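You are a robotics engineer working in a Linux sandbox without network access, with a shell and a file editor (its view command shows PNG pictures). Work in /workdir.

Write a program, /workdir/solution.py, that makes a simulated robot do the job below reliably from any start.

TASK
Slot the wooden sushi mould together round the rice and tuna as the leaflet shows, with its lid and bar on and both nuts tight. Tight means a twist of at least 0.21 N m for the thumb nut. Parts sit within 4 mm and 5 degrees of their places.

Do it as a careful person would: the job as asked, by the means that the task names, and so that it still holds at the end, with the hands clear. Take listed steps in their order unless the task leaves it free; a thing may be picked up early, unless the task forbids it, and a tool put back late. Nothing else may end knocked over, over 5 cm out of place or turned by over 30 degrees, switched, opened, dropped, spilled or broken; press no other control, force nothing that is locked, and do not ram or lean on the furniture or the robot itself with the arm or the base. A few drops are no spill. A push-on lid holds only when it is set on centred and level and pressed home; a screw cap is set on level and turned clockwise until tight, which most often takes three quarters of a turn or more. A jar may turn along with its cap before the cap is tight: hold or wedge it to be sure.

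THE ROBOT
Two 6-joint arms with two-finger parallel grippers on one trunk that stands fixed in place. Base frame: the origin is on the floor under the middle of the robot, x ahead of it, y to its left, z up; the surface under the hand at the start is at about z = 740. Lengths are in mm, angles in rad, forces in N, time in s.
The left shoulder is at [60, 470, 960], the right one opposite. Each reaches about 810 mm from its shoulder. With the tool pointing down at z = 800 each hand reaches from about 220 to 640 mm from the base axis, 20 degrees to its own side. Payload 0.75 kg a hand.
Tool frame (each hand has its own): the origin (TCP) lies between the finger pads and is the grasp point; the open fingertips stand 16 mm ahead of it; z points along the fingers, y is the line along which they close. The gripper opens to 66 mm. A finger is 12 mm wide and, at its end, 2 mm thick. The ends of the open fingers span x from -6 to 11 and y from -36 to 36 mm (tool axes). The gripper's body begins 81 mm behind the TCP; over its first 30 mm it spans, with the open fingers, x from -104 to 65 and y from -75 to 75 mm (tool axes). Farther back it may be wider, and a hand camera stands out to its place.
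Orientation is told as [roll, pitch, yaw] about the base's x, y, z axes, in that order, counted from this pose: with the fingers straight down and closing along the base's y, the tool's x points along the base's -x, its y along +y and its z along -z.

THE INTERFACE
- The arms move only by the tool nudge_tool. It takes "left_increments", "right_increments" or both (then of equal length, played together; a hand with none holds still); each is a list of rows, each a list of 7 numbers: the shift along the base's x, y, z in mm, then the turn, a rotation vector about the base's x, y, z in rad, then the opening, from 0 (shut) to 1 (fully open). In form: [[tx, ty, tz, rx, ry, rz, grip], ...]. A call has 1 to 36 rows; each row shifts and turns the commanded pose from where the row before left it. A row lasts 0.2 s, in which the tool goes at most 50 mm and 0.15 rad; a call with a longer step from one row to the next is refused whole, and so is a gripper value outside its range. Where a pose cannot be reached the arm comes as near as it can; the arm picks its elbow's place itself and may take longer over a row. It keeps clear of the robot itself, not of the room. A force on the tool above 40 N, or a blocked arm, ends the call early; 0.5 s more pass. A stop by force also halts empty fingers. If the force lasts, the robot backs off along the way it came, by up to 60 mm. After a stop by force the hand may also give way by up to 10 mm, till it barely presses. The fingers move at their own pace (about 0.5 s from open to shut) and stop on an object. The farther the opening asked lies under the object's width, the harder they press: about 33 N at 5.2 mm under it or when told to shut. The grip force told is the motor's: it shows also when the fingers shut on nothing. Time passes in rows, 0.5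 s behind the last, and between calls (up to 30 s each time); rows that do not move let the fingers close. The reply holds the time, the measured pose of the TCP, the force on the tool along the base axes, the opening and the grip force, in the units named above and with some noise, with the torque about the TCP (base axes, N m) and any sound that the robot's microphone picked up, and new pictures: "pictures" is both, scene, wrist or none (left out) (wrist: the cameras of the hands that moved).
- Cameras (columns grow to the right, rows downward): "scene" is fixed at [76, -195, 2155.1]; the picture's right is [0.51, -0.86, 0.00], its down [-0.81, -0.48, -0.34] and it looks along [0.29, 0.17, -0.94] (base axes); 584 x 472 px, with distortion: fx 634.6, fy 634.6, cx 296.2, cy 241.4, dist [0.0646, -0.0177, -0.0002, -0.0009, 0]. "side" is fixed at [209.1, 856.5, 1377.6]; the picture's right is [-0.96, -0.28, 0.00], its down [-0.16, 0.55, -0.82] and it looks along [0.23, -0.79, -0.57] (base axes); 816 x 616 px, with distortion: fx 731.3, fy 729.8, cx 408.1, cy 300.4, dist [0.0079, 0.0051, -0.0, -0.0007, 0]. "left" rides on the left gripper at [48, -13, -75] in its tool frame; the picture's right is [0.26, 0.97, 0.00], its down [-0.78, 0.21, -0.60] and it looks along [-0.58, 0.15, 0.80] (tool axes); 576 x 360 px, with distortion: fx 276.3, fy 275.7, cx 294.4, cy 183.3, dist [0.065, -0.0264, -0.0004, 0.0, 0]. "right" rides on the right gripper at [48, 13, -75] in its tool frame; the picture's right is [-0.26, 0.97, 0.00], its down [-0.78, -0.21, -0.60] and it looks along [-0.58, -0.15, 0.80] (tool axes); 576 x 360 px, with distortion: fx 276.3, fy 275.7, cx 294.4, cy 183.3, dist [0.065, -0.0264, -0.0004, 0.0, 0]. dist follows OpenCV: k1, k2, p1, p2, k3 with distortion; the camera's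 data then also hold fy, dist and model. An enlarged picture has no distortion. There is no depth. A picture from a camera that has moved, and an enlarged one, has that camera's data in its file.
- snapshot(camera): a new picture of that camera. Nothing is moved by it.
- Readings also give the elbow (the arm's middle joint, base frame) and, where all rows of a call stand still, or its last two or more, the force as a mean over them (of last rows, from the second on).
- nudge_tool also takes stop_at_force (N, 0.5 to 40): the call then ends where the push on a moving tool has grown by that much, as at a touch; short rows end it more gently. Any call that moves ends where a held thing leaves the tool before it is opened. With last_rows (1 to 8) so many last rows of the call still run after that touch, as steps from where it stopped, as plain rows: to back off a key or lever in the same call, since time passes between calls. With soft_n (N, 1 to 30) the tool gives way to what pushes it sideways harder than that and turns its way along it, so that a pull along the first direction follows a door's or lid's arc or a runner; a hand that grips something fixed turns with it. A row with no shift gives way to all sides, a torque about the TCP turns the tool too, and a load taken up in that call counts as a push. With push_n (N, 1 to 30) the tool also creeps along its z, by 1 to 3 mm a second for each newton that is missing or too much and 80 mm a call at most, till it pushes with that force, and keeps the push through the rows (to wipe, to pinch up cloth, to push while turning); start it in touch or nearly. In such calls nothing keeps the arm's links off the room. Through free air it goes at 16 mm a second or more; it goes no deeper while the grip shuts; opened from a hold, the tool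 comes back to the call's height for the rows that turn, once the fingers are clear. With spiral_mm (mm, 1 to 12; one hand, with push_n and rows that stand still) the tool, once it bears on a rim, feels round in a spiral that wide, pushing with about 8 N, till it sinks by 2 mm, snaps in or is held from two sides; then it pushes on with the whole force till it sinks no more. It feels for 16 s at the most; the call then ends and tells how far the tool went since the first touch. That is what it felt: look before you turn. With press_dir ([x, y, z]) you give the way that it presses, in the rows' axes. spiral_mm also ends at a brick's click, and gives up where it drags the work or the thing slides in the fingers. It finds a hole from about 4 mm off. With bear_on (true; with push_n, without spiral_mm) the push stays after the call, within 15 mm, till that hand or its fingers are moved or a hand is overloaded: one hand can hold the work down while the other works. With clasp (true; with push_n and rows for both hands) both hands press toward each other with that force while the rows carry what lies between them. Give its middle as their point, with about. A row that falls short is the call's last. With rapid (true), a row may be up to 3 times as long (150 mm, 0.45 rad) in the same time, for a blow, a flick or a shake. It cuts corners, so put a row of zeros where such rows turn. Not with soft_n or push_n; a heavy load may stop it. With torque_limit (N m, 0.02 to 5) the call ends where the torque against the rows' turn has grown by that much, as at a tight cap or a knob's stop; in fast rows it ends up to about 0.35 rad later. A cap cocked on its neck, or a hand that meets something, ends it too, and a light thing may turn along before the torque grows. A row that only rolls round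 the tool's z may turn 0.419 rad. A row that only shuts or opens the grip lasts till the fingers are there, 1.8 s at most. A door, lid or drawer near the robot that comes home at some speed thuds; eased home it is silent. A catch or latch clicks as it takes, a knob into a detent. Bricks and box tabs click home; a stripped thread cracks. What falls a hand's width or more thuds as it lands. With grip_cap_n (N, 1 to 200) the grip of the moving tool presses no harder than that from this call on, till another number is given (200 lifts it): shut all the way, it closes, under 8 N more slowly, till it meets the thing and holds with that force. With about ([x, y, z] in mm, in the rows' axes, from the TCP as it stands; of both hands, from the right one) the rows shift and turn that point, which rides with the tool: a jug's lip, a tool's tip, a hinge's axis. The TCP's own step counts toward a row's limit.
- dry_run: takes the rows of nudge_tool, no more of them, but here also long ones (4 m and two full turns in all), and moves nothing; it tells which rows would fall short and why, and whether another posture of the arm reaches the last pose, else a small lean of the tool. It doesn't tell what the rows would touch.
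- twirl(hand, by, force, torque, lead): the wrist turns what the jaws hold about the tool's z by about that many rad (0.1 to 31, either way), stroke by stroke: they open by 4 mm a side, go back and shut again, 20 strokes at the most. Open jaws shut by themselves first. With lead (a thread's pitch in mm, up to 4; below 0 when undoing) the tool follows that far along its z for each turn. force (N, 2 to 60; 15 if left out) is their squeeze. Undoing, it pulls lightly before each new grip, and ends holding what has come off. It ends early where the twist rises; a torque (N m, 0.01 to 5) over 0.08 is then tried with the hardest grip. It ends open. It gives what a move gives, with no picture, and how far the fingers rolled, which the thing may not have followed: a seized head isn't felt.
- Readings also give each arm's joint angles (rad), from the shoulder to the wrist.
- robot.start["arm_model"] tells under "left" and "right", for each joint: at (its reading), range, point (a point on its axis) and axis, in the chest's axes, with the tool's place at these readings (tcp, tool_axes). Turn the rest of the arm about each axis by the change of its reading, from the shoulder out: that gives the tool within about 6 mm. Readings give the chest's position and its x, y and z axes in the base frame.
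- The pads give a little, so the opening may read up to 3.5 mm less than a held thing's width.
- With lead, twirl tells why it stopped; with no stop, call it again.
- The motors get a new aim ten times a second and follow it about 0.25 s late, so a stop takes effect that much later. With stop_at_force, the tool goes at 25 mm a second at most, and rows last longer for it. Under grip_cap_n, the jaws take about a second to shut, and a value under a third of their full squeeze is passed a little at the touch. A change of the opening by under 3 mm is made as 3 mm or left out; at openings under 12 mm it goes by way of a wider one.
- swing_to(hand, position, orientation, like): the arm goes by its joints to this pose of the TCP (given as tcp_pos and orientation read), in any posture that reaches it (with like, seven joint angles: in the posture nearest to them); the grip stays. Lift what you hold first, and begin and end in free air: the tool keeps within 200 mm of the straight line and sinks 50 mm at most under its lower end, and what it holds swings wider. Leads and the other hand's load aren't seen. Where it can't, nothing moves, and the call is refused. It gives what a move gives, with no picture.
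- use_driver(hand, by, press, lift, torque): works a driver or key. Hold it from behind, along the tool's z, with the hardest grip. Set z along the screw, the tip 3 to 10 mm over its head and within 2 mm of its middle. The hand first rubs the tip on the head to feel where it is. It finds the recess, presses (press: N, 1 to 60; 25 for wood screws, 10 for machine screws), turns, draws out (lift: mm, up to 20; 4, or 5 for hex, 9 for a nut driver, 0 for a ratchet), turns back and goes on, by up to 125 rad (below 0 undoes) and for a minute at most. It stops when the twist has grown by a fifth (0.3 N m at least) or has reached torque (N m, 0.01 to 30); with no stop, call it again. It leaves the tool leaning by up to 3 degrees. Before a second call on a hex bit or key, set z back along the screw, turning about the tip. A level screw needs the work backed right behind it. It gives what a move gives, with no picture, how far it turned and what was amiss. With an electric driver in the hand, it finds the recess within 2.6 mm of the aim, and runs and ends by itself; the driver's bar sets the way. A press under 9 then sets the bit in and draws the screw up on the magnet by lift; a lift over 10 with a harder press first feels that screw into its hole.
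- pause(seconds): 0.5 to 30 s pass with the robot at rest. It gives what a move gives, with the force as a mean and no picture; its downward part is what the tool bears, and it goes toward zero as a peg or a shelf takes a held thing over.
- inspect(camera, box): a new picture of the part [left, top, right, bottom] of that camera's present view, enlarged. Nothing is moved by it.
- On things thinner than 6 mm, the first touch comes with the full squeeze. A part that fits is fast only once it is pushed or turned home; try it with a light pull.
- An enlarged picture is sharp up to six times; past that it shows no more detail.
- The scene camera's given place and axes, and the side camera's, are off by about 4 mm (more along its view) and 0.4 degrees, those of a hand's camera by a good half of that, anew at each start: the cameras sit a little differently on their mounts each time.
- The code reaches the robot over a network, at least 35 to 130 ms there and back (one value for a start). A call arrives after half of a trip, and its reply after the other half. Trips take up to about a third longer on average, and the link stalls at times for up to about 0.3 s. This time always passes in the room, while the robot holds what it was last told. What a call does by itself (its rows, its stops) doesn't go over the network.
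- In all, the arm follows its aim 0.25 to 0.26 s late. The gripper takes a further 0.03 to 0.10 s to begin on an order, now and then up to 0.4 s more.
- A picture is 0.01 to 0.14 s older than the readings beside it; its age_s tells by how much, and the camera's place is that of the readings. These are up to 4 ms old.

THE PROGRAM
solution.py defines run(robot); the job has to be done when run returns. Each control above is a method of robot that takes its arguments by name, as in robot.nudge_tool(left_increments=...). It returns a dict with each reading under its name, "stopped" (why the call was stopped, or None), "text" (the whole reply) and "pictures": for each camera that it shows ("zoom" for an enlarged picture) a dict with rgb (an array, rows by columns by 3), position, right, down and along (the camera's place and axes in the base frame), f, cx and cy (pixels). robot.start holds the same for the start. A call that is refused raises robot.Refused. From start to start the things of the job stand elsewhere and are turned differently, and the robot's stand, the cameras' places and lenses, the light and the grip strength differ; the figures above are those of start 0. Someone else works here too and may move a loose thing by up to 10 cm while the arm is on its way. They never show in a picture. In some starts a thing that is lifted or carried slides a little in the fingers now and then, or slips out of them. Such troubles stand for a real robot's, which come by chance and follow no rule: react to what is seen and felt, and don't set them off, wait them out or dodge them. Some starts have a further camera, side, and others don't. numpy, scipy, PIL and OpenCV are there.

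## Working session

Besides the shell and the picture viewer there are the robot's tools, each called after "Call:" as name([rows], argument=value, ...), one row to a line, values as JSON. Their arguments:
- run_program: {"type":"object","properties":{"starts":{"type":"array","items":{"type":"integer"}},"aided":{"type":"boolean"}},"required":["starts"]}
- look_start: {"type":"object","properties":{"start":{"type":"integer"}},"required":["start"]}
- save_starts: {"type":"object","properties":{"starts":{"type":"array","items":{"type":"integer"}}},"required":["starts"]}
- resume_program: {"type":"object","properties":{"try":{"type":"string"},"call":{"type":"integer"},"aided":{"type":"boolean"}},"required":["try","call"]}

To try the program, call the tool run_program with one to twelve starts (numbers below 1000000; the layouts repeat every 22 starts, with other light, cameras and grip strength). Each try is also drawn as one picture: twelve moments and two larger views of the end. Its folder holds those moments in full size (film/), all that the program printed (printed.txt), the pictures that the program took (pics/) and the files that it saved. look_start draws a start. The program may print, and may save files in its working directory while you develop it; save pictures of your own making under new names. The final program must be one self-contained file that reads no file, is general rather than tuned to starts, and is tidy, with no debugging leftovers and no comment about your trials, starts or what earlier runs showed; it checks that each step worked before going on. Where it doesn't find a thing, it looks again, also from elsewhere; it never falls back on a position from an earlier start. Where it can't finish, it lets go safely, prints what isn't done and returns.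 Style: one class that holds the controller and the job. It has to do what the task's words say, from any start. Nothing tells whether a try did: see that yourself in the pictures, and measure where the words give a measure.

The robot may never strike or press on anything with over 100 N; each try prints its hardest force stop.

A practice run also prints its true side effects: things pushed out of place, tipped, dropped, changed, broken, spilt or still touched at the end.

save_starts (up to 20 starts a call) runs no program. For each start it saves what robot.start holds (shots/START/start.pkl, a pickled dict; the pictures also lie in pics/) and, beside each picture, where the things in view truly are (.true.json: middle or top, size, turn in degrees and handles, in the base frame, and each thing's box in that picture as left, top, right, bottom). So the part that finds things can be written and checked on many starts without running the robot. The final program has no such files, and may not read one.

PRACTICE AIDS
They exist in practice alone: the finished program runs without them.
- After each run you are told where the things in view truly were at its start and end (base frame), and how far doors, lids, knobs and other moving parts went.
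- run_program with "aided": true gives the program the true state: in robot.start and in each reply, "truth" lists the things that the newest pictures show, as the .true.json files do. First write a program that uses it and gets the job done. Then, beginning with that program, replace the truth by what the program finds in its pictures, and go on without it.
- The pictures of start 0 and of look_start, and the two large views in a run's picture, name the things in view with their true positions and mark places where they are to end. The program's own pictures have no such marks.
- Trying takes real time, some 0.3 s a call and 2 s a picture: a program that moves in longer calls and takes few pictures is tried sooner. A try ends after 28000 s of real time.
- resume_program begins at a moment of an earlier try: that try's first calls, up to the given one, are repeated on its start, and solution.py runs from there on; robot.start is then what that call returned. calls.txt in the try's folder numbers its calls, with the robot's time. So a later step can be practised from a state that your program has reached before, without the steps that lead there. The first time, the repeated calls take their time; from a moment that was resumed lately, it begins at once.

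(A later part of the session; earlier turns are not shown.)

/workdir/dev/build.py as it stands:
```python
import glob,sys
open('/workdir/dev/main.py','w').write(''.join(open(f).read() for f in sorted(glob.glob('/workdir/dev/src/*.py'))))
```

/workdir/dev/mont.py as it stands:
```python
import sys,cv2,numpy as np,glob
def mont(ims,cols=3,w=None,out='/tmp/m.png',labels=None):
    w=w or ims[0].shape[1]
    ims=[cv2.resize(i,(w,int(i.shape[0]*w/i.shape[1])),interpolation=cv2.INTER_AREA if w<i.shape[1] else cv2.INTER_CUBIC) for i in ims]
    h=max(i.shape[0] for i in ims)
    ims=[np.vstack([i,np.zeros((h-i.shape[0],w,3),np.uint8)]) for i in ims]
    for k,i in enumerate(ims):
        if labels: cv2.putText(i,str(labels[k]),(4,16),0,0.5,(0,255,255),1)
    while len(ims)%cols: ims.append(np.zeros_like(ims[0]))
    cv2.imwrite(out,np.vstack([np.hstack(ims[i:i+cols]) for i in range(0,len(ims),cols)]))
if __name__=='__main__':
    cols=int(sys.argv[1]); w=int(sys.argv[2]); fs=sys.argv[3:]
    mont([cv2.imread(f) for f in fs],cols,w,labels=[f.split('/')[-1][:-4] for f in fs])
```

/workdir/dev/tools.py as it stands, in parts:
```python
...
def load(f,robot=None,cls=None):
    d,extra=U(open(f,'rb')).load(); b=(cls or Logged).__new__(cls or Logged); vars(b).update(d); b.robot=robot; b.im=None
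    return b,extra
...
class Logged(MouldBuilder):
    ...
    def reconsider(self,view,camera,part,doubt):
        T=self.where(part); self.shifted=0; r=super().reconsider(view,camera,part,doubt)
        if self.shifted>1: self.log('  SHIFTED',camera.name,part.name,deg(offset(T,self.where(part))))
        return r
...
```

```bash
cd /workdir; sed -n 271,540p dev/src/f_handle.py; cat /tmp/q6.py
```

```text
            return miss[:, 2].mean()

        for rise in np.linspace(seat.hover, bottom, int((seat.hover - bottom) / 5) + 2)[1:]:
            self.go(arm, self.carrying(arm, seat, rise), pace=2.0, learn=0)
            if lag() < 2.2 or not seat.entry:
                self.learn(arm, 0.005 * (rise > seat.entry))
                self.jolt((0 < rise < seat.entry) / 30)
                continue
            self.jolt()
            if rise + lag() < seat.entry - 10 or not any(
                    self.wiggle(arm, self.carrying(arm, seat, rise - radius), radius) and lag() < 2.2
                    for radius in (1.5, 2.5, 3.5)):
                break

    def check_base(self, arm):
        """Makes sure where the base is, first of all through the camera of the hand that watches this one."""
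        if not any(self.sight(camera, self.base, NUDGED, self.corners([self.base], 20))
                   for camera in (self.other(arm).camera, self.scene, arm.camera)):
            raise Setback('the base is not where it was')

    def let_go(self, arm, parent):
        """Opens the fingers and lifts the hand off."""
        part, arm.held = arm.held, None
        part.model = MODELS[part.name]
        self.attach(part, parent)
        self.set_grip(arm, arm.grasp.width + (OPENING if arm.grasp.width > 20 else RELEASE))
        self.go(arm, lifted(self.where(arm), 45), pace=5)
        self.set_grip(arm, FULL_GAP)
        self.loosen(part, spread(1, 1))

    def set_down(self, arm, seat):
        """Sets the part into its seat and lets go of it."""
        part = arm.held
        self.travel(arm, pose(self.where(seat.on)[:3, :3] @ seat.lead) @ self.carrying(arm, seat, seat.hover + 5))
        self.loosen(part, self.slide_doubt(arm) / 50)
        if seat.step:
            self.check_base(arm)
        self.check_hold(arm, self.corners([part], 60))
        part.seat = seat if seat.step else None
        for _ in range(3):
            self.align(arm, seat)
            self.lower(arm, seat, self.drop(seat, self.relation(part, arm)[0]))
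            if seat.entry:
                self.check_base(arm)
            self.loosen(part, self.slide_doubt(arm) / 50)
            seen, miss = self.check_hold(arm, self.corners([part], 35)), self.astray(part, seat)
            bottom = self.drop(seat, self.relation(part, arm)[0])
            self.log('  down', miss.mean(0), np.abs(miss).max(0), 'bottom', bottom)
            self.film(part)
            deep = miss[:, 2].mean() < bottom + 2.5 or miss[:, 2].max() < seat.entry - 4
            if not seat.step or seen and deep and norm(miss.mean(0)[:2]) < seat.slack + 2:
                break
            self.go(arm, self.carrying(arm, seat, seat.hover + 5), pace=4, learn=0)
        else:
            raise Setback(f'the {part.name} does not go in')
        for _ in range(3):
            # Fingertips below the floor would push the food aside as they open.
            excess = seat.floor - apply(self.relation(seat.on, arm)[0], fingers(12).probes)[:, 2].min()
            self.log('  excess', excess)
            if excess > 0.5:
                self.go(arm, lifted(self.where(arm), excess), pace=0.7, learn=0)
        self.let_go(arm, seat.on)
        found = self.inspect_work(arm, part)
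        self.log('  RELEASED', part.name, found, offset(seat.goal, self.relation(seat.on, part)[0]) * np.repeat((1, 57.3), 3))
        if not found:
            raise Setback(f'the {part.name} is not where it was let go')

    def pressing(self, part, along):
        """An arm, and its pose with the shut fingertips on the part's top, at most so far along it."""
        options, obstacles = [], self.obstacles(part)
        for arm, share, spin, pitch in itertools.product(self.arms, (1, 0.5, 0), spins('bar'), np.linspace(-0.6, 0.6, 9)):
            tips = pinch((share * along, 0, HOLDS[part.name].top + 5 * abs(pitch)), spin, pitch)
            hand = self.where(part) @ tips @ pose(-FINGERTIP)
            far = norm(offset(self.where(arm), hand) * np.repeat((1, 60), 3))
            options.append((self.strain(arm, hand) + 4 * pitch ** 2 + 8 * (1 - share) + far / 40, arm, hand))
        for cost, arm, hand in sorted(options, key=lambda option: option[0]):
            if cost < np.inf and self.feasible(arm, hand, 0, obstacles, 4):
                return arm, hand
        raise Setback(f'no hand can press the {part.name} home')

    def press_home(self, part):
        """Presses a part that stands proud in its seat down with the shut fingers."""
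        for depth in (5, 9, 13, 17):
            miss = offset(part.seat.goal, self.relation(self.base, part)[0])
            if miss[2] < 1.1 and self.astray(part, part.seat)[:, 2].max() < 2.2:
                return
            arm, hand = self.pressing(part, HOLDS[part.name].reach * np.clip(-miss[4] / 0.012, -1, 1))
            self.watch(self.other(arm))
            self.set_grip(arm, 0)
            self.travel(arm, lifted(hand, 30))
            self.glide(arm, lifted(hand, 3), 20 * Z)
            pressed = pose(self.where(part)[:3, 0] * np.clip(-3 * miss[0], -4, 4) - Z * (depth + miss[2])) @ hand
            self.go(arm, pressed, pace=2.0, learn=0)
            self.log('  press', depth, (self.where(arm) - hand)[:3, 3], self.reply[arm.name + '_contact_force'])
            self.wiggle(arm, pressed, 2.0)
            self.log('  press', (self.where(arm) - hand)[:3, 3], self.reply[arm.name + '_contact_force'])
            self.go(arm, lifted(hand, 45), pace=6)
            self.set_grip(arm, FULL_GAP)
            self.loosen(part, spread((1, 0.4, 1 + abs(miss[2])), 1))
            self.jolt()
            self.check_base(arm)
            found = self.inspect_work(arm, part)
            self.log('  PRESSED', part.name, found, offset(part.seat.goal, self.relation(self.base, part)[0]) * np.repeat((1, 57.3), 3))
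            if not found:
                raise Setback(f'the {part.name} is not where it was pressed')

    def spots(self, part, quarters):
        """Level places for a part, as (what it stands on, pose there): for a nut the fitted bar, else board and table."""
        turns = [level(part.model, (0, 0, 0), turn, quarters) for turn in spins('nut')]
        for bar in self.parts:
            if (bar.name, part.name, quarters) == ('bar', 'nut', 0) and bar.done:
                return [(bar, pose((x, 0, bar.model.high[2])) @ turn) for x in range(-60, 61, 20) for turn in turns]
        found, edge = [], self.board.model.high
        for x, y, turn in itertools.product(range(-500, 501, 25), range(-250, 126, 25), turns):
            corners = np.abs(apply(turn, part.model.box) + (x, y, 0))[:, :2]
            if (corners < edge[:2] - 8).all() or (corners > edge[:2] + 20).all(0).any():
                found.append((self.board, pose((x, y, edge[2] * (corners < edge[:2]).all())) @ turn))
        return found

    def free_spot(self, arm, part, hold, grasp, seat):
        """A seat for putting down a part that is held so, from where a hand can take it on well to this one; or None."""
        above, options = lifted(self.where(self.base) @ seat.goal, seat.hover) @ pose(turn=DOWN), []
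        next_arm = min(self.arms, key=lambda each: norm(apply(above, WRIST) - each.shoulder) - 70 * (each is arm))
        spots, now = self.spots(part, grasp.quarters), self.where(part) @ hold
        on, under = spots[0][0], self.where(spots[0][0])
        for _, goal in spots:
            hand, again = under @ goal @ hold, pose((under @ goal)[:3, 3], DOWN)
            options.append((self.strain(arm, hand) + 2 * self.strain(next_arm, again, 150)
                            + norm(hand[:3, 3] - now[:3, 3]) / 100 + (1 - hand[:3, 1] @ now[:3, 1]), goal))
        others = [(each.model, self.where(each)) for each in self.parts if each not in (part, self.board, on)]
        others += [(DECK, np.eye(4)), *self.clips]
        for cost, goal in sorted(options, key=lambda option: option[0]):
            back, room = inverse(under @ goal), 22 if on is self.board else 10
            spot = Record(on=on, goal=goal, step=None, entry=0, hover=8, lead=25 * Z, fit=room / 4, floor=0)
            if (cost < np.inf and all(separation(part.model, model, back @ frame) > room for model, frame in others)
                    and self.fits_in(arm, part, spot, hold, grasp.width)):
                self.log('  spot', (under @ goal)[:3, 3], cost)
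                return spot
        return None

    def put_aside(self, arm, seat):
        """Puts the held part down where a hand can take it on well to this seat."""
        spot = self.free_spot(arm, arm.held, self.relation(arm.held, arm)[0], arm.grasp, seat)
        if not spot:
            raise Setback(f'there is no room to put the {arm.held.name} down')
        self.set_down(arm, spot)

    def deliver(self, arm, seat):
        """Sets the held part into the seat, turned the way that suits the hand's hold, or aside if no way does."""
        hold = self.relation(arm.held, arm)[0]
        for _, turned in sorted(self.fittings(arm, hold, seat), key=lambda option: option[0]):
            if self.fits_in(arm, arm.held, turned, hold, arm.grasp.width, -2):
                return self.set_down(arm, turned)
        return self.put_aside(arm, seat)

    # -------------------------------------------------------------- bringing the base within reach

    def base_is_ready(self):
        """Whether the base lies flat on the table, before the board and along it."""
        flat = self.relation(self.board, self.base)[0]
        beyond = apply(flat, self.base.model.box)[:, 1].max() - self.board.model.low[1]
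        self.log('ready?', beyond, flat[:3, 3], np.degrees(rotvec(flat)))
        return -35 < beyond < -1 and abs(flat[1, 0]) < 0.15

    def route(self):
        """Poses in which the base slides off the board, to lie before it and along it, past the other parts."""
        board, flat = self.where(self.board), self.relation(self.board, self.base)[0]
        deck = strung(np.array([DECK.high[0], -400, 0]), np.array([DECK.high[0], 400, 0]))[::4]
        points = [apply(self.where(part), part.model.probes[::3]) for part in self.parts
                  if part not in (self.base, self.board)]
        points = apply(inverse(board), np.concatenate([deck, *points])) @ (1, 1j, 0)
        start, share = np.r_[flat[:2, 3], 150 * heading(flat[:, 0])], np.linspace(0, 1, 17)[:, None]
        middle, front = apply(inverse(board), (270, -30, 0))[0], self.board.model.low[1] - self.base.model.high[1] - 12
        bends, routes = np.c_[3 * share * (1 - share) ** 2, 3 * share ** 2 * (1 - share)], []
        for turn in [each for each in (-np.pi, 0, np.pi) if abs(150 * each - start[2]) < 300]:
            genes, scatter = np.zeros(7), np.full(7, 40.0)
            for _ in range(6):
                tries = genes + scatter * self.random.standard_normal((120, 7))
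                ends = np.array([middle, front, 150 * turn]) + tries[:, None, 6:] * X
                paths = start + share * (ends - start) + bends @ tries[:, :6].reshape(-1, 2, 3)
                local = (points - paths @ [[1], [1j], [0]]) * np.exp(-1j * paths[..., 2:] / 150)
                gaps = np.maximum(abs(local.real) - self.base.model.high[0], abs(local.imag) - self.base.model.high[1])
                costs = (((15 - gaps.min(2)).clip(0) ** 2).sum(1) / 30 + norm(np.diff(paths, axis=1)).sum(1) / 40
                         + (tries[:, 6] / 25) ** 2 + np.diff(paths[..., 1]).clip(0).sum(1) / 10)
                best = np.argsort(costs)[:15]
                genes, scatter = tries[best].mean(0), tries[best].std(0) + 3
                routes.append((costs[best[0]], paths[best[0]], gaps[best[0]].min(1)))
        cost, path, gaps = min(routes, key=lambda route: route[0])
        self.log('route', cost, gaps.round(), path[0], path[-1])
        tilt = rotvec(pose(turn=-Z * start[2] / 150) @ flat)
        return [board @ pose((x, y, flat[2, 3] * left), Z * turn / 150) @ pose(turn=tilt * left)
                for (x, y, turn), left in zip(path, 1 - share[:, 0])]

    def post_holds(self, frames, facing):
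        """Each hand's pose on a post, in the base's frame, that is good at all these poses of the base; or None."""
        found, obstacles = {}, [self.obstacles(self.base) + [(self.base.model, frame)] for frame in frames]
        for arm in self.arms:
            holds = [(4 * pitch ** 2, pinch((POST * arm.side * facing, 0, 66), spin, pitch))
                     for spin in spins('nut') for pitch in np.linspace(-0.8, 0.8, 9)]
            holds = [(cost + max(self.strain(arm, frame @ hold) for frame in frames), hold) for cost, hold in holds]
            for cost, hold in sorted(holds, key=lambda option: option[0]):
                if cost == np.inf:
                    return None
                angles = np.array([self.aim(arm, frame @ hold) for frame in frames])
                if np.ptp(angles[:, 5]) < 3 and all(self.feasible(arm, frame @ hold, 45, near, 8)
                                                    for frame, near in zip(frames, obstacles)):
                    found[arm] = hold
                    self.log('post', arm.name, cost, np.arccos(-hold[2, 2]))
                    obstacles = [near + self.arm_solids(arm, each) for near, each in zip(obstacles, angles)]
                    break
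            else:
                return None
        return found

    def slide_base(self):
        """Slides the base by its two posts toward where both hands reach all of it, as far as one grasp serves."""
        route = self.route()
        facing = np.sign(route[-1][1, 0])
        for count in (17, 11, 7, 4):
            holds = self.post_holds([route[0], route[count // 2], route[count - 1]], facing)
            if holds:
                break
        else:
            raise Setback('the hands cannot take the posts of the base')
        route = route[:count]
        self.log('stage', count)
        for arm in self.arms:
            self.close_in(arm, self.base, holds[arm], 45)
        for arm in self.arms:
            self.set_grip(arm, 0)
        self.log('posts', [arm.gap for arm in self.arms])
        if min(arm.gap for arm in self.arms) < 12:
            raise Setback('a hand has missed its post')
        holds = {arm: self.relation(self.base, arm)[0] for arm in self.arms}
        posts = np.array([holds[arm][:3, 3] for arm in self.arms])
        lead, last = np.zeros(3), {arm: arm.angles for arm in self.arms}
        for frame in [*route[1:], *[route[-1]] * 3]:
            drawn = pose(frame[:3, 3] + lead * (1, 1, 0), Z * lead[2]) @ pose(turn=frame[:3, :3])
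            paths = {arm: np.linspace(last[arm], self.aim(arm, self.reachable(arm, drawn @ holds[arm]), last[arm]), 5)[1:]
                     for arm in self.arms}
            whole = self.send({arm: self.commands(arm, path) for arm, path in paths.items()})
            last = {arm: path[-1] for arm, path in paths.items()}
            wanted, hands = apply(frame, posts), np.array([self.where(arm)[:3, 3] for arm in self.arms])
            miss = np.r_[(wanted - hands).mean(0)[:2], wrap(heading(wanted[0] - wanted[1]) - heading(hands[0] - hands[1]))]
            lead = (lead + 0.6 * miss).clip((-40, -40, -0.25), (40, 40, 0.25))
            self.log('  slide', miss * (1, 1, 57.3), (wanted - hands)[:, 2], lead * (1, 1, 57.3), [self.reply[arm.name + '_contact_force'] for arm in self.arms], [arm.gap for arm in self.arms])
            if not whole or min(arm.gap for arm in self.arms) < 12:
                break
        self.send({arm: self.commands(arm, [arm.angles] * 3) for arm in self.arms})
        frame = pose(-np.r_[miss[:2], 0]) @ frame @ pose(turn=Z * (np.pi * (frame[1, 0] < 0) - miss[2]))
        self.place(self.base, self.board, inverse(self.where(self.board)) @ frame, spread(5, 2))
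        for arm in self.arms:
            self.set_grip(arm, 45)
        for arm in self.arms:
            self.go(arm, lifted(self.where(arm), 95), pace=10)
            self.set_grip(arm, FULL_GAP)
        for arm in self.arms:
            self.watch(arm)
        for camera in (self.scene, self.left.camera, self.right.camera):
            self.look(camera, self.corners([self.base]))
import sys; sys.path.insert(0,'/workdir/dev')
from tools import *
import glob,os; os.chdir('/tmp')
Logged.log=lambda s,*a: print('   ',*a)
for run,kind,seat in (('028_start2','nut',9),('028_start6','tuna',2),('028_start9','nut',10),('027_start2','tuna',2)):
    f=sorted(glob.glob(f'/workdir/runs/{run}/state/setback[2-4].pkl'))[-1]
    b,e=load(f)
    for p in b.parts: p.failures=0
    for p in b.kind(kind):
        if p.seat: continue
        t0=time.time(); print(run,kind,apply(b.where(p),p.model.middle),lie(b.where(p)))
        r=b.plan(p,SEATS[seat]); print('  plan',bool(r),round(time.time()-t0,1))
        t0=time.time(); r=next(b.shoves(p),None)
        print('  shove',r and (r[0].name,r[1][0][:3,3],r[1][-1][:3,3],r[1][0][:3,2],r[2]),round(time.time()-t0,1))
```

```bash
cd /workdir/dev; sed -i 's/self.shifted=0; r=/self.nshift=0; r=/; s/if self.shifted>1/if self.nshift>1/; s/self.shifted=getattr(self,.shifted.,0)+1/self.nshift=getattr(self,"nshift",0)+1/' tools.py; sed -i "s/vars(b).update(d); b.robot=robot/d.pop('shifted',None); vars(b).update(d); b.robot=robot/" tools.py; python build.py; OMP_NUM_THREADS=1 timeout 500 python /tmp/q6.py
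```

```text
028_start2 nut [ 505.9 -381.8  758. ] 0
    PLAN nut right cost 0.0 direct [ 0.   0.  19.7] pitch 0.0 roll 0 lie 0
  plan True 0.1
  shove ('right', array([ 474.9, -387.2,  769. ]), array([ 516.8, -379.8,  769.2]), array([ 0.,  0., -1.]), array([34.5,  6.1,  0. ])) 0.0
028_start2 nut [ 331.3 -197.4  755.2] 3
    PLAN nut right cost 12.0 DETOUR [ -3.8 -14.7   8. ] pitch 0.0 roll 0 lie 3
  plan True 0.8
  shove ('right', array([ 360.6, -195.6,  766.4]), array([ 320.7, -210.1,  757.6]), array([-0.1,  0.3, -1. ]), array([-32.9, -12. ,   0. ])) 0.1
028_start6 tuna [655.5 387.6 752.3] 0
  plan False 0.0
  shove ('left', array([673.7, 446.3, 756.6]), array([655.8, 407.8, 756.6]), array([ 0.3, -0.1, -1. ]), array([-14.8, -31.7,   0. ])) 0.2
028_start9 nut [ 664.9 -199.1  754.1] 0
      spot [273.6   5.9 850.3] 4.621769073566958
    PLAN nut right cost 11.3 DETOUR [-6.4 -2.7 17.9] pitch -1.05 roll 0 lie 0
  plan True 0.0
  shove None 3.0
027_start2 tuna [511.8 424.3 776.7] 0
    PLAN tuna left cost 0.4 direct [-1.   0.  19.4] pitch -0.3 roll 0 lie 0
  plan True 0.1
  shove ('left', array([507.6, 376. , 769.1]), array([511.3, 418.3, 760.7]), array([ 0.,  0., -1.]), array([ 3.1, 34.9,  0. ])) 0.0
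```

Call:
run_program(starts=[2,3,6,9,17,0,11,12,13,14,15,20], aided=true)

```text
start 2: the program ran to its end; ended at 1826 s after 944 calls; force stops 0; side effects: none; picture: runs/029_start2/film.png
truly, at the start (base frame, mm): mould base middle [348.0, -79.0, 815.0], turned 1.0 degrees; rice bar middle [276.0, 329.0, 752.0], turned -138.0 degrees; tuna slice middle [513.0, 435.0, 749.0], turned 0.0 degrees; tuna slice middle [499.0, 289.0, 754.0], turned -56.0 degrees; long wall middle [387.0, -269.0, 774.0], turned -90.0 degrees; long wall middle [442.0, -269.0, 774.0], turned -90.0 degrees; end wall middle [502.0, -224.0, 774.0], turned -90.0 degrees; end wall middle [557.0, -224.0, 774.0], turned -90.0 degrees; mould lid middle [646.0, 331.0, 765.0], turned -14.0 degrees; clamp bar middle [562.0, 11.0, 756.0], turned -90.0 degrees; thumb nut middle [334.0, -193.0, 754.0], turned -83.0 degrees; thumb nut middle [509.0, -377.0, 757.0], turned 58.0 degrees; black cutting board middle [502.0, 11.0, 748.0], turned -90.0 degrees
truly, at the end (base frame, mm): mould base middle [268.0, -26.0, 806.0], turned 90.0 degrees; rice bar middle [268.0, -25.0, 780.0], turned -90.0 degrees; tuna slice middle [268.0, -64.0, 797.0], turned 90.0 degrees; tuna slice middle [267.0, 13.0, 797.0], turned -89.0 degrees; long wall middle [237.0, -26.0, 785.0], turned -90.0 degrees; long wall middle [299.0, -26.0, 785.0], turned -90.0 degrees; end wall middle [269.0, -112.0, 785.0], turned 0.0 degrees; end wall middle [267.0, 60.0, 785.0], turned -180.0 degrees; mould lid middle [267.0, -26.0, 819.0], turned -90.0 degrees; clamp bar middle [268.0, -25.0, 843.0], turned -89.0 degrees; thumb nut middle [269.0, -152.0, 858.0], turned -110.0 degrees; thumb nut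 middle [267.0, 100.0, 858.0], turned 139.0 degrees
Setback: the bar is not where it was let go.
The mould is together and both nuts are tight.

start 3: the program ran to its end; ended at 1435 s after 760 calls; force stops 0; side effects: none; picture: runs/029_start3/film.png
truly, at the start (base frame, mm): mould base middle [349.0, 108.0, 814.0], turned -139.0 degrees; rice bar middle [344.0, 448.0, 759.0], turned 60.0 degrees; tuna slice middle [423.0, 313.0, 754.0], turned 99.0 degrees; tuna slice middle [492.0, 346.0, 754.0], turned -90.0 degrees; long wall middle [392.0, -160.0, 774.0], turned -90.0 degrees; long wall middle [447.0, -160.0, 774.0], turned -90.0 degrees; end wall middle [507.0, -115.0, 774.0], turned -90.0 degrees; end wall middle [562.0, -115.0, 774.0], turned -90.0 degrees; mould lid middle [590.0, 466.0, 765.0], turned -108.0 degrees; clamp bar middle [567.0, 120.0, 756.0], turned -90.0 degrees; thumb nut middle [535.0, -216.0, 757.0], turned 58.0 degrees; thumb nut middle [640.0, -315.0, 748.0], turned 12.0 degrees; black cutting board middle [507.0, 120.0, 748.0], turned -90.0 degrees
truly, at the end (base frame, mm): mould base middle [274.0, -28.0, 806.0], turned -89.0 degrees; rice bar middle [274.0, -28.0, 780.0], turned 91.0 degrees; tuna slice middle [275.0, 11.0, 797.0], turned 90.0 degrees; tuna slice middle [275.0, -66.0, 797.0], turned 90.0 degrees; long wall middle [243.0, -29.0, 785.0], turned -90.0 degrees; long wall middle [305.0, -28.0, 785.0], turned -90.0 degrees; end wall middle [274.0, -114.0, 785.0], turned 0.0 degrees; end wall middle [273.0, 58.0, 785.0], turned -180.0 degrees; mould lid middle [274.0, -28.0, 819.0], turned 91.0 degrees; clamp bar middle [274.0, -28.0, 843.0], turned -89.0 degrees; thumb nut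 middle [275.0, -154.0, 858.0], turned 139.0 degrees; thumb nut middle [272.0, 98.0, 858.0], turned 101.0 degrees
The mould is together and both nuts are tight.

start 6: the program ran to its end; ended at 470 s after 290 calls; force stops 0; side effects: none; picture: runs/029_start6/film.png
truly, at the start (base frame, mm): mould base middle [396.0, 139.0, 815.0], turned -154.0 degrees; rice bar middle [336.0, 437.0, 760.0], turned -6.0 degrees; tuna slice middle [659.0, 385.0, 752.0], turned -94.0 degrees; tuna slice middle [390.0, 308.0, 754.0], turned 16.0 degrees; long wall middle [398.0, -173.0, 774.0], turned -89.0 degrees; long wall middle [453.0, -172.0, 774.0], turned -89.0 degrees; end wall middle [512.0, -125.0, 774.0], turned -89.0 degrees; end wall middle [567.0, -124.0, 774.0], turned -89.0 degrees; mould lid middle [511.0, 473.0, 765.0], turned -121.0 degrees; clamp bar middle [631.0, 100.0, 756.0], turned 90.0 degrees; thumb nut middle [583.0, -249.0, 757.0], turned -109.0 degrees; thumb nut middle [658.0, -142.0, 757.0], turned 1.0 degrees; black cutting board middle [507.0, 109.0, 748.0], turned -89.0 degrees
truly, at the end (base frame, mm): mould base middle [276.0, -22.0, 806.0], turned -88.0 degrees; rice bar middle [275.0, -21.0, 780.0], turned 92.0 degrees; tuna slice middle [691.0, 388.0, 745.0], turned -101.0 degrees; tuna slice middle [274.0, 15.0, 798.0], turned -88.0 degrees; long wall middle [398.0, -173.0, 774.0], turned -89.0 degrees; long wall middle [453.0, -172.0, 774.0], turned -89.0 degrees; end wall middle [512.0, -126.0, 774.0], turned -89.0 degrees; end wall middle [567.0, -124.0, 774.0], turned -89.0 degrees; mould lid middle [510.0, 472.0, 765.0], turned -121.0 degrees; clamp bar middle [631.0, 100.0, 756.0], turned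 90.0 degrees; thumb nut middle [583.0, -249.0, 757.0], turned -109.0 degrees; thumb nut middle [658.0, -142.0, 757.0], turned 1.0 degrees
Setback: the tuna is not where it was.
Setback: the fingers have missed the tuna.
Setback: the fingers have missed the tuna.
Setback: no hand can take the tuna.
Setback: no hand can take the tuna.
Not done: tuna, long wall, long wall, end wall, end wall, lid, bar, nut, nut.

start 9: the program ran to its end; ended at 975 s after 581 calls; force stops 0; side effects: none; picture: runs/029_start9/film.png
truly, at the start (base frame, mm): mould base middle [452.0, 70.0, 815.0], turned -90.0 degrees; rice bar middle [366.0, 379.0, 761.0], turned 59.0 degrees; tuna slice middle [490.0, 353.0, 754.0], turned 1.0 degrees; tuna slice middle [345.0, 240.0, 752.0], turned -86.0 degrees; long wall middle [392.0, -210.0, 774.0], turned -90.0 degrees; long wall middle [447.0, -210.0, 774.0], turned -90.0 degrees; end wall middle [507.0, -165.0, 774.0], turned -90.0 degrees; end wall middle [562.0, -165.0, 774.0], turned -90.0 degrees; mould lid middle [556.0, 430.0, 765.0], turned 179.0 degrees; clamp bar middle [616.0, 100.0, 756.0], turned 106.0 degrees; thumb nut middle [501.0, -373.0, 748.0], turned -113.0 degrees; thumb nut middle [668.0, -202.0, 753.0], turned 56.0 degrees; black cutting board middle [507.0, 70.0, 748.0], turned -90.0 degrees
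truly, at the end (base frame, mm): mould base middle [280.0, -24.0, 806.0], turned -91.0 degrees; rice bar middle [279.0, -24.0, 780.0], turned -91.0 degrees; tuna slice middle [278.0, -64.0, 797.0], turned 89.0 degrees; tuna slice middle [280.0, 14.0, 797.0], turned -91.0 degrees; long wall middle [249.0, -24.0, 786.0], turned -92.0 degrees; long wall middle [310.0, -26.0, 788.0], turned -92.0 degrees; end wall middle [277.0, -111.0, 785.0], turned -1.0 degrees; end wall middle [282.0, 61.0, 789.0], turned 178.0 degrees; mould lid middle [556.0, 430.0, 765.0], turned 179.0 degrees; clamp bar middle [615.0, 100.0, 756.0], turned 105.0 degrees; thumb nut middle [501.0, -373.0, 748.0], turned -113.0 degrees; thumb nut middle [667.0, -202.0, 752.0], turned 57.0 degrees
Setback: the long wall has slipped from the fingers.
Setback: no hand can take the end wall.
Setback: no hand can take the end wall.
Setback: no hand can take the end wall.
Setback: no hand can take the end wall.
Setback: no hand can take the end wall.
Not done: end wall, lid, bar, nut, nut.

start 17: the program ran to its end; ended at 903 s after 576 calls; force stops 0; side effects: none; picture: runs/029_start17/film.png
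truly, at the start (base frame, mm): mould base middle [373.0, 47.0, 815.0], turned 6.0 degrees; rice bar middle [413.0, 457.0, 761.0], turned -21.0 degrees; tuna slice middle [542.0, 471.0, 754.0], turned 94.0 degrees; tuna slice middle [493.0, 322.0, 754.0], turned -90.0 degrees; long wall middle [391.0, -183.0, 774.0], turned -90.0 degrees; long wall middle [446.0, -184.0, 774.0], turned -90.0 degrees; end wall middle [506.0, -139.0, 774.0], turned -90.0 degrees; end wall middle [561.0, -139.0, 774.0], turned -90.0 degrees; mould lid middle [665.0, 476.0, 764.0], turned 88.0 degrees; clamp bar middle [567.0, 96.0, 756.0], turned -90.0 degrees; thumb nut middle [634.0, -285.0, 757.0], turned 158.0 degrees; thumb nut middle [656.0, -190.0, 757.0], turned 130.0 degrees; black cutting board middle [507.0, 96.0, 748.0], turned -90.0 degrees
truly, at the end (base frame, mm): mould base middle [278.0, -35.0, 806.0], turned 91.0 degrees; rice bar middle [278.0, -36.0, 780.0], turned -90.0 degrees; tuna slice middle [279.0, -72.0, 797.0], turned 90.0 degrees; tuna slice middle [278.0, 4.0, 797.0], turned -89.0 degrees; long wall middle [247.0, -35.0, 785.0], turned -89.0 degrees; long wall middle [309.0, -34.0, 785.0], turned -90.0 degrees; end wall middle [279.0, -121.0, 785.0], turned 1.0 degrees; end wall middle [277.0, 51.0, 785.0], turned -180.0 degrees; mould lid middle [671.0, 423.0, 762.0], turned 90.0 degrees; clamp bar middle [567.0, 96.0, 756.0], turned -90.0 degrees; thumb nut middle [634.0, -285.0, 757.0], turned 158.0 degrees; thumb nut middle [656.0, -190.0, 757.0], turned 130.0 degrees
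Setback: the lid is not where it was.
Setback: no hand can take the lid.
Setback: no hand can take the lid.
Setback: no hand can take the lid.
Setback: no hand can take the lid.
Not done: lid, bar, nut, nut.

start 0: the program ran to its end; ended at 1418 s after 794 calls; force stops 0; side effects: none; picture: runs/029_start0/film.png
truly, at the start (base frame, mm): mould base middle [374.0, 71.0, 815.0], turned 156.0 degrees; rice bar middle [353.0, 347.0, 760.0], turned 48.0 degrees; tuna slice middle [500.0, 376.0, 754.0], turned -93.0 degrees; tuna slice middle [494.0, 268.0, 754.0], turned -93.0 degrees; long wall middle [369.0, -232.0, 774.0], turned -93.0 degrees; long wall middle [424.0, -235.0, 774.0], turned -93.0 degrees; end wall middle [486.0, -193.0, 774.0], turned -93.0 degrees; end wall middle [541.0, -195.0, 774.0], turned -93.0 degrees; mould lid middle [634.0, 404.0, 765.0], turned -41.0 degrees; clamp bar middle [558.0, 39.0, 756.0], turned -93.0 degrees; thumb nut middle [604.0, -266.0, 757.0], turned -157.0 degrees; thumb nut middle [588.0, -348.0, 757.0], turned -64.0 degrees; black cutting board middle [498.0, 42.0, 748.0], turned -93.0 degrees
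truly, at the end (base frame, mm): mould base middle [265.0, -18.0, 806.0], turned 87.0 degrees; rice bar middle [264.0, -17.0, 780.0], turned 88.0 degrees; tuna slice middle [262.0, -58.0, 797.0], turned -92.0 degrees; tuna slice middle [265.0, 19.0, 797.0], turned -92.0 degrees; long wall middle [234.0, -17.0, 785.0], turned -92.0 degrees; long wall middle [296.0, -19.0, 785.0], turned 88.0 degrees; end wall middle [261.0, -104.0, 785.0], turned -3.0 degrees; end wall middle [268.0, 68.0, 785.0], turned 178.0 degrees; mould lid middle [264.0, -18.0, 819.0], turned -93.0 degrees; clamp bar middle [265.0, -18.0, 843.0], turned -93.0 degrees; thumb nut middle [259.0, -144.0, 858.0], turned -74.0 degrees; thumb nut middle [270.0, 108.0, 858.0], turned 18.0 degrees
The mould is together and both nuts are tight.

start 11: the program ran to its end; ended at 1503 s after 796 calls; force stops 0; side effects: none; picture: runs/029_start11/film.png
truly, at the start (base frame, mm): mould base middle [361.0, 35.0, 815.0], turned 5.0 degrees; rice bar middle [367.0, 385.0, 761.0], turned 46.0 degrees; tuna slice middle [500.0, 435.0, 754.0], turned -173.0 degrees; tuna slice middle [503.0, 331.0, 754.0], turned 75.0 degrees; long wall middle [392.0, -210.0, 774.0], turned -90.0 degrees; long wall middle [447.0, -210.0, 774.0], turned -90.0 degrees; end wall middle [507.0, -165.0, 774.0], turned -90.0 degrees; end wall middle [562.0, -165.0, 774.0], turned -90.0 degrees; mould lid middle [640.0, 321.0, 765.0], turned -90.0 degrees; clamp bar middle [567.0, 70.0, 756.0], turned -90.0 degrees; thumb nut middle [582.0, -323.0, 757.0], turned -104.0 degrees; thumb nut middle [520.0, -358.0, 748.0], turned -39.0 degrees; black cutting board middle [507.0, 70.0, 748.0], turned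 -90.0 degrees
truly, at the end (base frame, mm): mould base middle [278.0, -27.0, 806.0], turned 89.0 degrees; rice bar middle [278.0, -27.0, 780.0], turned -90.0 degrees; tuna slice middle [278.0, -64.0, 797.0], turned -91.0 degrees; tuna slice middle [279.0, 12.0, 797.0], turned 90.0 degrees; long wall middle [247.0, -26.0, 785.0], turned -91.0 degrees; long wall middle [309.0, -27.0, 785.0], turned 89.0 degrees; end wall middle [277.0, -113.0, 785.0], turned -1.0 degrees; end wall middle [279.0, 59.0, 785.0], turned 180.0 degrees; mould lid middle [277.0, -26.0, 819.0], turned -90.0 degrees; clamp bar middle [278.0, -27.0, 843.0], turned -90.0 degrees; thumb nut middle [279.0, 99.0, 858.0], turned -17.0 degrees; thumb nut middle [277.0, -153.0, 858.0], turned 46.0 degrees
The mould is together and both nuts are tight.

start 12: the program ran to its end; ended at 1385 s after 778 calls; force stops 0; side effects: none; picture: runs/029_start12/film.png
truly, at the start (base frame, mm): mould base middle [369.0, 53.0, 815.0], turned -5.0 degrees; rice bar middle [352.0, 425.0, 760.0], turned 32.0 degrees; tuna slice middle [406.0, 276.0, 754.0], turned 94.0 degrees; tuna slice middle [556.0, 486.0, 752.0], turned 126.0 degrees; long wall middle [392.0, -210.0, 774.0], turned -90.0 degrees; long wall middle [447.0, -210.0, 774.0], turned -90.0 degrees; end wall middle [507.0, -165.0, 774.0], turned -90.0 degrees; end wall middle [562.0, -165.0, 774.0], turned -90.0 degrees; mould lid middle [571.0, 334.0, 765.0], turned 103.0 degrees; clamp bar middle [567.0, 70.0, 756.0], turned -90.0 degrees; thumb nut middle [543.0, -358.0, 748.0], turned 133.0 degrees; thumb nut middle [650.0, -166.0, 757.0], turned -88.0 degrees; black cutting board middle [507.0, 70.0,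 748.0], turned -90.0 degrees
truly, at the end (base frame, mm): mould base middle [277.0, -33.0, 806.0], turned 89.0 degrees; rice bar middle [276.0, -32.0, 780.0], turned 89.0 degrees; tuna slice middle [278.0, 7.0, 797.0], turned 89.0 degrees; tuna slice middle [277.0, -71.0, 797.0], turned 89.0 degrees; long wall middle [245.0, -32.0, 785.0], turned -91.0 degrees; long wall middle [308.0, -33.0, 785.0], turned -91.0 degrees; end wall middle [275.0, -119.0, 785.0], turned -1.0 degrees; end wall middle [279.0, 53.0, 785.0], turned 179.0 degrees; mould lid middle [277.0, -33.0, 819.0], turned 89.0 degrees; clamp bar middle [277.0, -33.0, 843.0], turned -92.0 degrees; thumb nut middle [274.0, -159.0, 858.0], turned -141.0 degrees; thumb nut middle [280.0, 93.0, 858.0], turned -3.0 degrees
Setback: the nut is not where it was.
The mould is together and both nuts are tight.

start 13: the program ran to its end; ended at 1701 s after 947 calls; force stops 0; side effects: none; picture: runs/029_start13/film.png
truly, at the start (base frame, mm): mould base middle [435.0, 14.0, 815.0], turned -90.0 degrees; rice bar middle [350.0, 334.0, 760.0], turned 14.0 degrees; tuna slice middle [527.0, 217.0, 754.0], turned 15.0 degrees; tuna slice middle [405.0, 232.0, 754.0], turned 156.0 degrees; long wall middle [392.0, -260.0, 774.0], turned -90.0 degrees; long wall middle [447.0, -260.0, 774.0], turned -90.0 degrees; end wall middle [507.0, -215.0, 774.0], turned -90.0 degrees; end wall middle [562.0, -215.0, 774.0], turned -90.0 degrees; mould lid middle [634.0, 315.0, 765.0], turned 176.0 degrees; clamp bar middle [567.0, 20.0, 756.0], turned -90.0 degrees; thumb nut middle [646.0, -319.0, 757.0], turned 10.0 degrees; thumb nut middle [622.0, -369.0, 757.0], turned 176.0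 degrees; black cutting board middle [507.0, 20.0, 748.0], turned -90.0 degrees
truly, at the end (base frame, mm): mould base middle [272.0, -21.0, 806.0], turned -91.0 degrees; rice bar middle [274.0, -22.0, 780.0], turned 88.0 degrees; tuna slice middle [272.0, -60.0, 797.0], turned 89.0 degrees; tuna slice middle [274.0, 17.0, 797.0], turned 88.0 degrees; long wall middle [241.0, -20.0, 785.0], turned -92.0 degrees; long wall middle [303.0, -22.0, 785.0], turned -92.0 degrees; end wall middle [270.0, -107.0, 785.0], turned -2.0 degrees; end wall middle [275.0, 65.0, 785.0], turned 178.0 degrees; mould lid middle [272.0, -20.0, 819.0], turned -92.0 degrees; clamp bar middle [272.0, -21.0, 843.0], turned -91.0 degrees; thumb nut middle [275.0, 105.0, 858.0], turned 97.0 degrees; thumb nut middle [269.0, -147.0, 858.0], turned -100.0 degrees
Setback: the nut is not where it was.
The mould is together and both nuts are tight.

start 14: the program ran to its end; ended at 4089 s after 1486 calls; force stops 0; side effects: none; picture: runs/029_start14/film.png
truly, at the start (base frame, mm): mould base middle [397.0, 149.0, 814.0], turned 97.0 degrees; rice bar middle [373.0, 428.0, 752.0], turned 84.0 degrees; tuna slice middle [541.0, 459.0, 754.0], turned -89.0 degrees; tuna slice middle [556.0, 339.0, 754.0], turned 86.0 degrees; long wall middle [449.0, -157.0, 774.0], turned -89.0 degrees; long wall middle [504.0, -156.0, 774.0], turned -89.0 degrees; end wall middle [563.0, -110.0, 774.0], turned -89.0 degrees; end wall middle [618.0, -109.0, 774.0], turned -89.0 degrees; mould lid middle [624.0, 436.0, 765.0], turned -86.0 degrees; clamp bar middle [696.0, 267.0, 756.0], turned -87.0 degrees; thumb nut middle [618.0, -267.0, 757.0], turned 142.0 degrees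; thumb nut middle [552.0, -313.0, 748.0], turned -18.0 degrees; black cutting board middle [560.0, 125.0, 748.0], turned -89.0 degrees
truly, at the end (base frame, mm): mould base middle [333.0, -19.0, 806.0], turned 92.0 degrees; rice bar middle [332.0, -17.0, 780.0], turned -87.0 degrees; tuna slice middle [333.0, -55.0, 797.0], turned -87.0 degrees; tuna slice middle [329.0, 21.0, 797.0], turned 92.0 degrees; long wall middle [302.0, -20.0, 785.0], turned -88.0 degrees; long wall middle [364.0, -18.0, 785.0], turned -88.0 degrees; end wall middle [336.0, -105.0, 785.0], turned -178.0 degrees; end wall middle [330.0, 67.0, 785.0], turned -178.0 degrees; mould lid middle [332.0, -18.0, 819.0], turned -88.0 degrees; clamp bar middle [333.0, -18.0, 843.0], turned -87.0 degrees; thumb nut middle [328.0, 107.0, 858.0], turned 77.0 degrees; thumb nut middle [338.0, -145.0, 858.0], turned 77.0 degrees
Setback: the long wall has slipped from the fingers.
Setback: the fingers do not get round the bar.
Setback: the nut has slipped from the fingers.
Setback: the nut does not get tight.
Setback: the nut does not get tight.
Setback: the nut does not get tight.
Setback: the nut does not get tight.
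Not done: nut.

start 15: the program ran to its end; ended at 1779 s after 940 calls; force stops 0; side effects: none; picture: runs/029_start15/film.png
truly, at the start (base frame, mm): mould base middle [452.0, 20.0, 815.0], turned -90.0 degrees; rice bar middle [362.0, 354.0, 761.0], turned 153.0 degrees; tuna slice middle [494.0, 409.0, 754.0], turned 124.0 degrees; tuna slice middle [518.0, 295.0, 754.0], turned -15.0 degrees; long wall middle [392.0, -260.0, 774.0], turned -90.0 degrees; long wall middle [447.0, -260.0, 774.0], turned -90.0 degrees; end wall middle [507.0, -215.0, 774.0], turned -90.0 degrees; end wall middle [562.0, -215.0, 774.0], turned -90.0 degrees; mould lid middle [624.0, 254.0, 765.0], turned -84.0 degrees; clamp bar middle [614.0, -72.0, 756.0], turned -91.0 degrees; thumb nut middle [529.0, -332.0, 757.0], turned 42.0 degrees; thumb nut middle [628.0, -259.0, 757.0], turned 69.0 degrees; black cutting board middle [507.0, 20.0, 748.0], turned -90.0 degrees
truly, at the end (base frame, mm): mould base middle [275.0, -20.0, 806.0], turned -91.0 degrees; rice bar middle [275.0, -20.0, 780.0], turned 89.0 degrees; tuna slice middle [273.0, -59.0, 797.0], turned -91.0 degrees; tuna slice middle [275.0, 19.0, 797.0], turned -91.0 degrees; long wall middle [244.0, -20.0, 785.0], turned -91.0 degrees; long wall middle [306.0, -21.0, 785.0], turned 89.0 degrees; end wall middle [273.0, -106.0, 785.0], turned -2.0 degrees; end wall middle [277.0, 66.0, 785.0], turned 179.0 degrees; mould lid middle [274.0, -21.0, 819.0], turned -91.0 degrees; clamp bar middle [275.0, -20.0, 843.0], turned -91.0 degrees; thumb nut middle [272.0, -146.0, 858.0], turned 124.0 degrees; thumb nut middle [278.0, 106.0, 858.0], turned 153.0 degrees
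Setback: the tuna has slipped from the fingers.
Setback: the tuna has slipped from the fingers.
The mould is together and both nuts are tight.

start 20: the program ran to its end; ended at 1616 s after 857 calls; force stops 0; side effects: none; picture: runs/029_start20/film.png
truly, at the start (base frame, mm): mould base middle [341.0, 135.0, 814.0], turned -72.0 degrees; rice bar middle [352.0, 476.0, 759.0], turned 57.0 degrees; tuna slice middle [516.0, 496.0, 751.0], turned -45.0 degrees; tuna slice middle [492.0, 296.0, 754.0], turned -90.0 degrees; long wall middle [392.0, -210.0, 774.0], turned -90.0 degrees; long wall middle [447.0, -210.0, 774.0], turned -90.0 degrees; end wall middle [507.0, -165.0, 774.0], turned -90.0 degrees; end wall middle [562.0, -165.0, 774.0], turned -90.0 degrees; mould lid middle [646.0, 416.0, 765.0], turned -50.0 degrees; clamp bar middle [567.0, 70.0, 756.0], turned -90.0 degrees; thumb nut middle [637.0, -166.0, 757.0], turned 75.0 degrees; thumb nut middle [514.0, -21.0, 757.0], turned 19.0 degrees; black cutting board middle [507.0, 70.0, 748.0], turned -90.0 degrees
truly, at the end (base frame, mm): mould base middle [277.0, -20.0, 806.0], turned -90.0 degrees; rice bar middle [277.0, -21.0, 780.0], turned 90.0 degrees; tuna slice middle [277.0, -58.0, 797.0], turned -90.0 degrees; tuna slice middle [277.0, 18.0, 797.0], turned -90.0 degrees; long wall middle [246.0, -20.0, 785.0], turned -90.0 degrees; long wall middle [308.0, -19.0, 785.0], turned 90.0 degrees; end wall middle [277.0, -106.0, 785.0], turned 0.0 degrees; end wall middle [277.0, 66.0, 785.0], turned 180.0 degrees; mould lid middle [276.0, -19.0, 819.0], turned -90.0 degrees; clamp bar middle [277.0, -20.0, 843.0], turned -90.0 degrees; thumb nut middle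 [277.0, -146.0, 858.0], turned 161.0 degrees; thumb nut middle [276.0, 106.0, 858.0], turned 105.0 degrees
Setback: the tuna is not where it was.
Setback: the nut is not where it was.
The mould is together and both nuts are tight.
```

```bash
cd /workdir; cat dev/seg.sh; cat dev/v.py; ls runs/029_start6; grep -v "pic \|close_in\|slide\|align\|lower" runs/029_start6/log.txt | cut -c1-220 | tail -70
```

```text
#!/bin/bash
# seg.sh RUN t0 t1 [grep -v pattern]
awk -v a=$2 -v b=$3 '{t=substr($1,2)+0} t>=a&&t<=b' /workdir/runs/$1/log.txt | grep -Ev "${4:-zzzz}" | sed -E -e 's/  +/ /g' -e 's/pic ([0-9]+) ([a-z]+) .*\| (.*)\| (.*)\| ERR/p\1 \2 \3\4 ERR/' -e 's/STOP time.*stopped/STOP/' | cut -c1-${5:-130}
import sys; sys.path.insert(0,'/workdir/dev')
from tools import *
# v.py RUN cols width n1 n2 ... [c:l,t,r,b fractions]
run=sys.argv[1]; ims=[];L=[]; crop=None
for a in sys.argv[4:]:
    if a.startswith('c:'): crop=[float(x) for x in a[2:].split(',')]; continue
    if a.startswith('r'): b,e=load(f'/workdir/runs/{run}/look/{int(a[1:]):03d}.pkl'); im=cv2.resize(e[1]['rgb'][:,:,::-1],None,fx=1.5,fy=1.5,interpolation=cv2.INTER_CUBIC)
    elif a.startswith('s'):
        import glob; f=min(glob.glob(f'/workdir/runs/{run}/side/*.jpg'),key=lambda f:abs(int(f[-8:-4])-int(a[1:]))); im=cv2.imread(f)
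    else:
        import glob; im=cv2.imread(glob.glob(f'/workdir/runs/{run}/fit/{int(a):03d}_*')[0])
    if crop: h,w=im.shape[:2]; im=im[int(crop[1]*h):int(crop[3]*h),int(crop[0]*w):int(crop[2]*w)]
    ims.append(im); L.append(a)
mont(ims,int(sys.argv[2]),int(sys.argv[3]),labels=L)
calls.txt
film
film.png
fit
log.txt
look
pics
printed.txt
side
solution.py
state
[196] MARK seat0 call 123
[196] PLAN tuna left cost 0.0 direct [ 3.8  0.  18.2] pitch 0.0 roll 0 lie 0
[198] travel left [391.9 310.3 857.4] room 19 rise 0
[217]   hold [np.True_] 44.4 [ -2.9  -0.  -16.5  -0.   -0.1  -0. ]
[217] travel left [271.4  23.2 841.9] room 26 rise 90
[225]   hold [np.True_, np.True_] 44.4 [ -3.6  -0.  -17.1  -0.1   0.6  -0.1]
[229]   hold [np.True_, np.True_] 44.4 [ -3.7  -0.  -17.1  -0.    0.7  -0.1]
[233]   hold [np.True_, np.True_] 44.4 [ -3.8  -0.  -17.2   0.1   0.8  -0.2]
[234]   hold [np.True_, np.True_] 44.4 [ -3.8  -0.  -17.1   0.1   1.1  -0.3]
[234]   down [-0.8  0.3  1.1] [0.9 0.3 1.3] bottom 0
[234]   excess -54.49
[234]   excess -54.49
[234]   excess -54.49
[240]   RELEASED tuna True [ 1.  -0.5  0.7  0.4 -0.7  0.1]
[240] FINISH tuna True [1.  0.6 1.3]
[240] MARK seat1 call 155
[240] SHOVE tuna left [686.4 450.  759. ] [ 0.3 -0.1 -1. ] [-23.2 -49.8   0. ]
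[241] travel left [686.4 450.  849. ] room 26 rise 0
[246]   SHIFTED left tuna [ 0.5  0.1 -0.6  0.1 -0.6 -0.1]
[276]   SHIFTED left tuna [ 19.8 -13.8   0.3   0.1  -0.3   4.1]
[276] PLAN tuna left cost 5.0 direct [ 4.  -0.  22.5] pitch -0.3 roll 0.1 lie 0
[277] travel left [647.1 358.5 861.9] room 26 rise 0
[286] LOST tuna
[286]   candidates tuna [(0.45, [654.0, 354.0], 0), (0.11, [654.0, 308.0], 0), (0.09, [654.0, 400.0], 0)]
[286]   trial 0.44692627 0.75 [652.4 353.9 747.6] [0.28, 0.01, 0.96]
[286]   trial 0.44692627 0.72 [650.  353.9 749.2] [-0.0, -0.0, 1.0]
[286]   trial 0.15 0.76 [653.  353.9 747.6] [0.28, -0.0, 0.96]
[286]   trial 0.15 0.7 [650.6 353.8 749.2] [-0.0, -0.0, 1.0]
[286] SETBACK the tuna is not where it was
[286] MARK setback0 call 182
[291] travel right [  70. -190. 1010.] room 26 rise 0
[297] travel left [  70.  190. 1010.] room 26 rise 0
[305]   candidates tuna [(0.48, [654.0, 356.0], 0), (0.15, [654.0, 402.0], 0), (0.13, [654.0, 310.0], 0)]
[305]   trial 0.47545585 1.0 [652.4 355.9 747.6] [0.28, 0.01, 0.96]
[305] FOUND tuna scene [654.  354.1 752.5] support 0.73 up [0.36, 0.01, 0.93]
[305] MARK ready call 198
[305] SHOVE tuna left [656.  295.1 756.5] [ 0.3  0.1 -1. ] [-9.6 54.2  0. ]
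[305] travel right [ 410.4 -229.4  983.8] room 26 rise 0
[315] travel left [656.  295.1 846.5] room 26 rise 0
[351]   SHIFTED left tuna [-14.5 -17.4  -1.   -0.   -0.7  -2.6]
[351] PLAN tuna left cost 6.7 direct [14.3  0.  20.2] pitch 0.3 roll -0.1 lie 0
[352] travel left [661.1 408.4 858.5] room 26 rise 0
[374]   SHIFTED left tuna [-2.   1.3  0.2  0.1  0.3 -1.6]
[385] SETBACK the fingers have missed the tuna
[385] MARK setback1 call 229
[388] travel right [  70. -190. 1010.] room 26 rise 0
[395] travel left [  70.  190. 1010.] room 26 rise 0
[404] MARK ready call 245
[404] PLAN tuna left cost 7.2 direct [14.3  0.  20.2] pitch 0.3 roll -0.1 lie 0
[404] travel right [ 410.4 -229.3  983.6] room 26 rise 0
[414] travel left [659.9 406.8 858.1] room 26 rise 0
[423]   SHIFTED left tuna [ 2.7 -5.1 -0.3  0.1 -0.1  1.6]
[429]   SHIFTED left tuna [-0.8  0.8  0.  -0.   0.1 -1.6]
[446] SETBACK the fingers have missed the tuna
[446] MARK setback2 call 261
[450] travel right [  70. -190. 1010.] room 26 rise 0
[456] travel left [  70.  190. 1010.] room 26 rise 0
[465] LOST tuna
[465]   candidates tuna [(0.54, [686.0, 388.0], 0), (0.15, [690.0, 436.0], 0), (0.12, [672.0, 344.0], 0)]
[465]   trial 0.54310393 1.0 [686.  388.  740.2] [-0.0, -0.0, 1.0]
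[465]   trial 0.54310393 1.0 [681.  388.2 744.8] [0.18, -0.05, 0.98]
[465]   trial 0.15 1.0 [666.3 394.  745.1] [0.19, -0.0, 0.98]
[465]   trial 0.15 1.0 [671.4 394.1 740.1] [-0.0, -0.0, 1.0]
[465] FOUND tuna scene [686.2 385.9 750.2] support 0.56 up [0.12, -0.11, 0.99]
[465] MARK ready call 279
[465] SETBACK no hand can take the tuna
[465] MARK setback3 call 279
[465] MARK ready call 290
[465] SETBACK no hand can take the tuna
[465] MARK setback4 call 290
```

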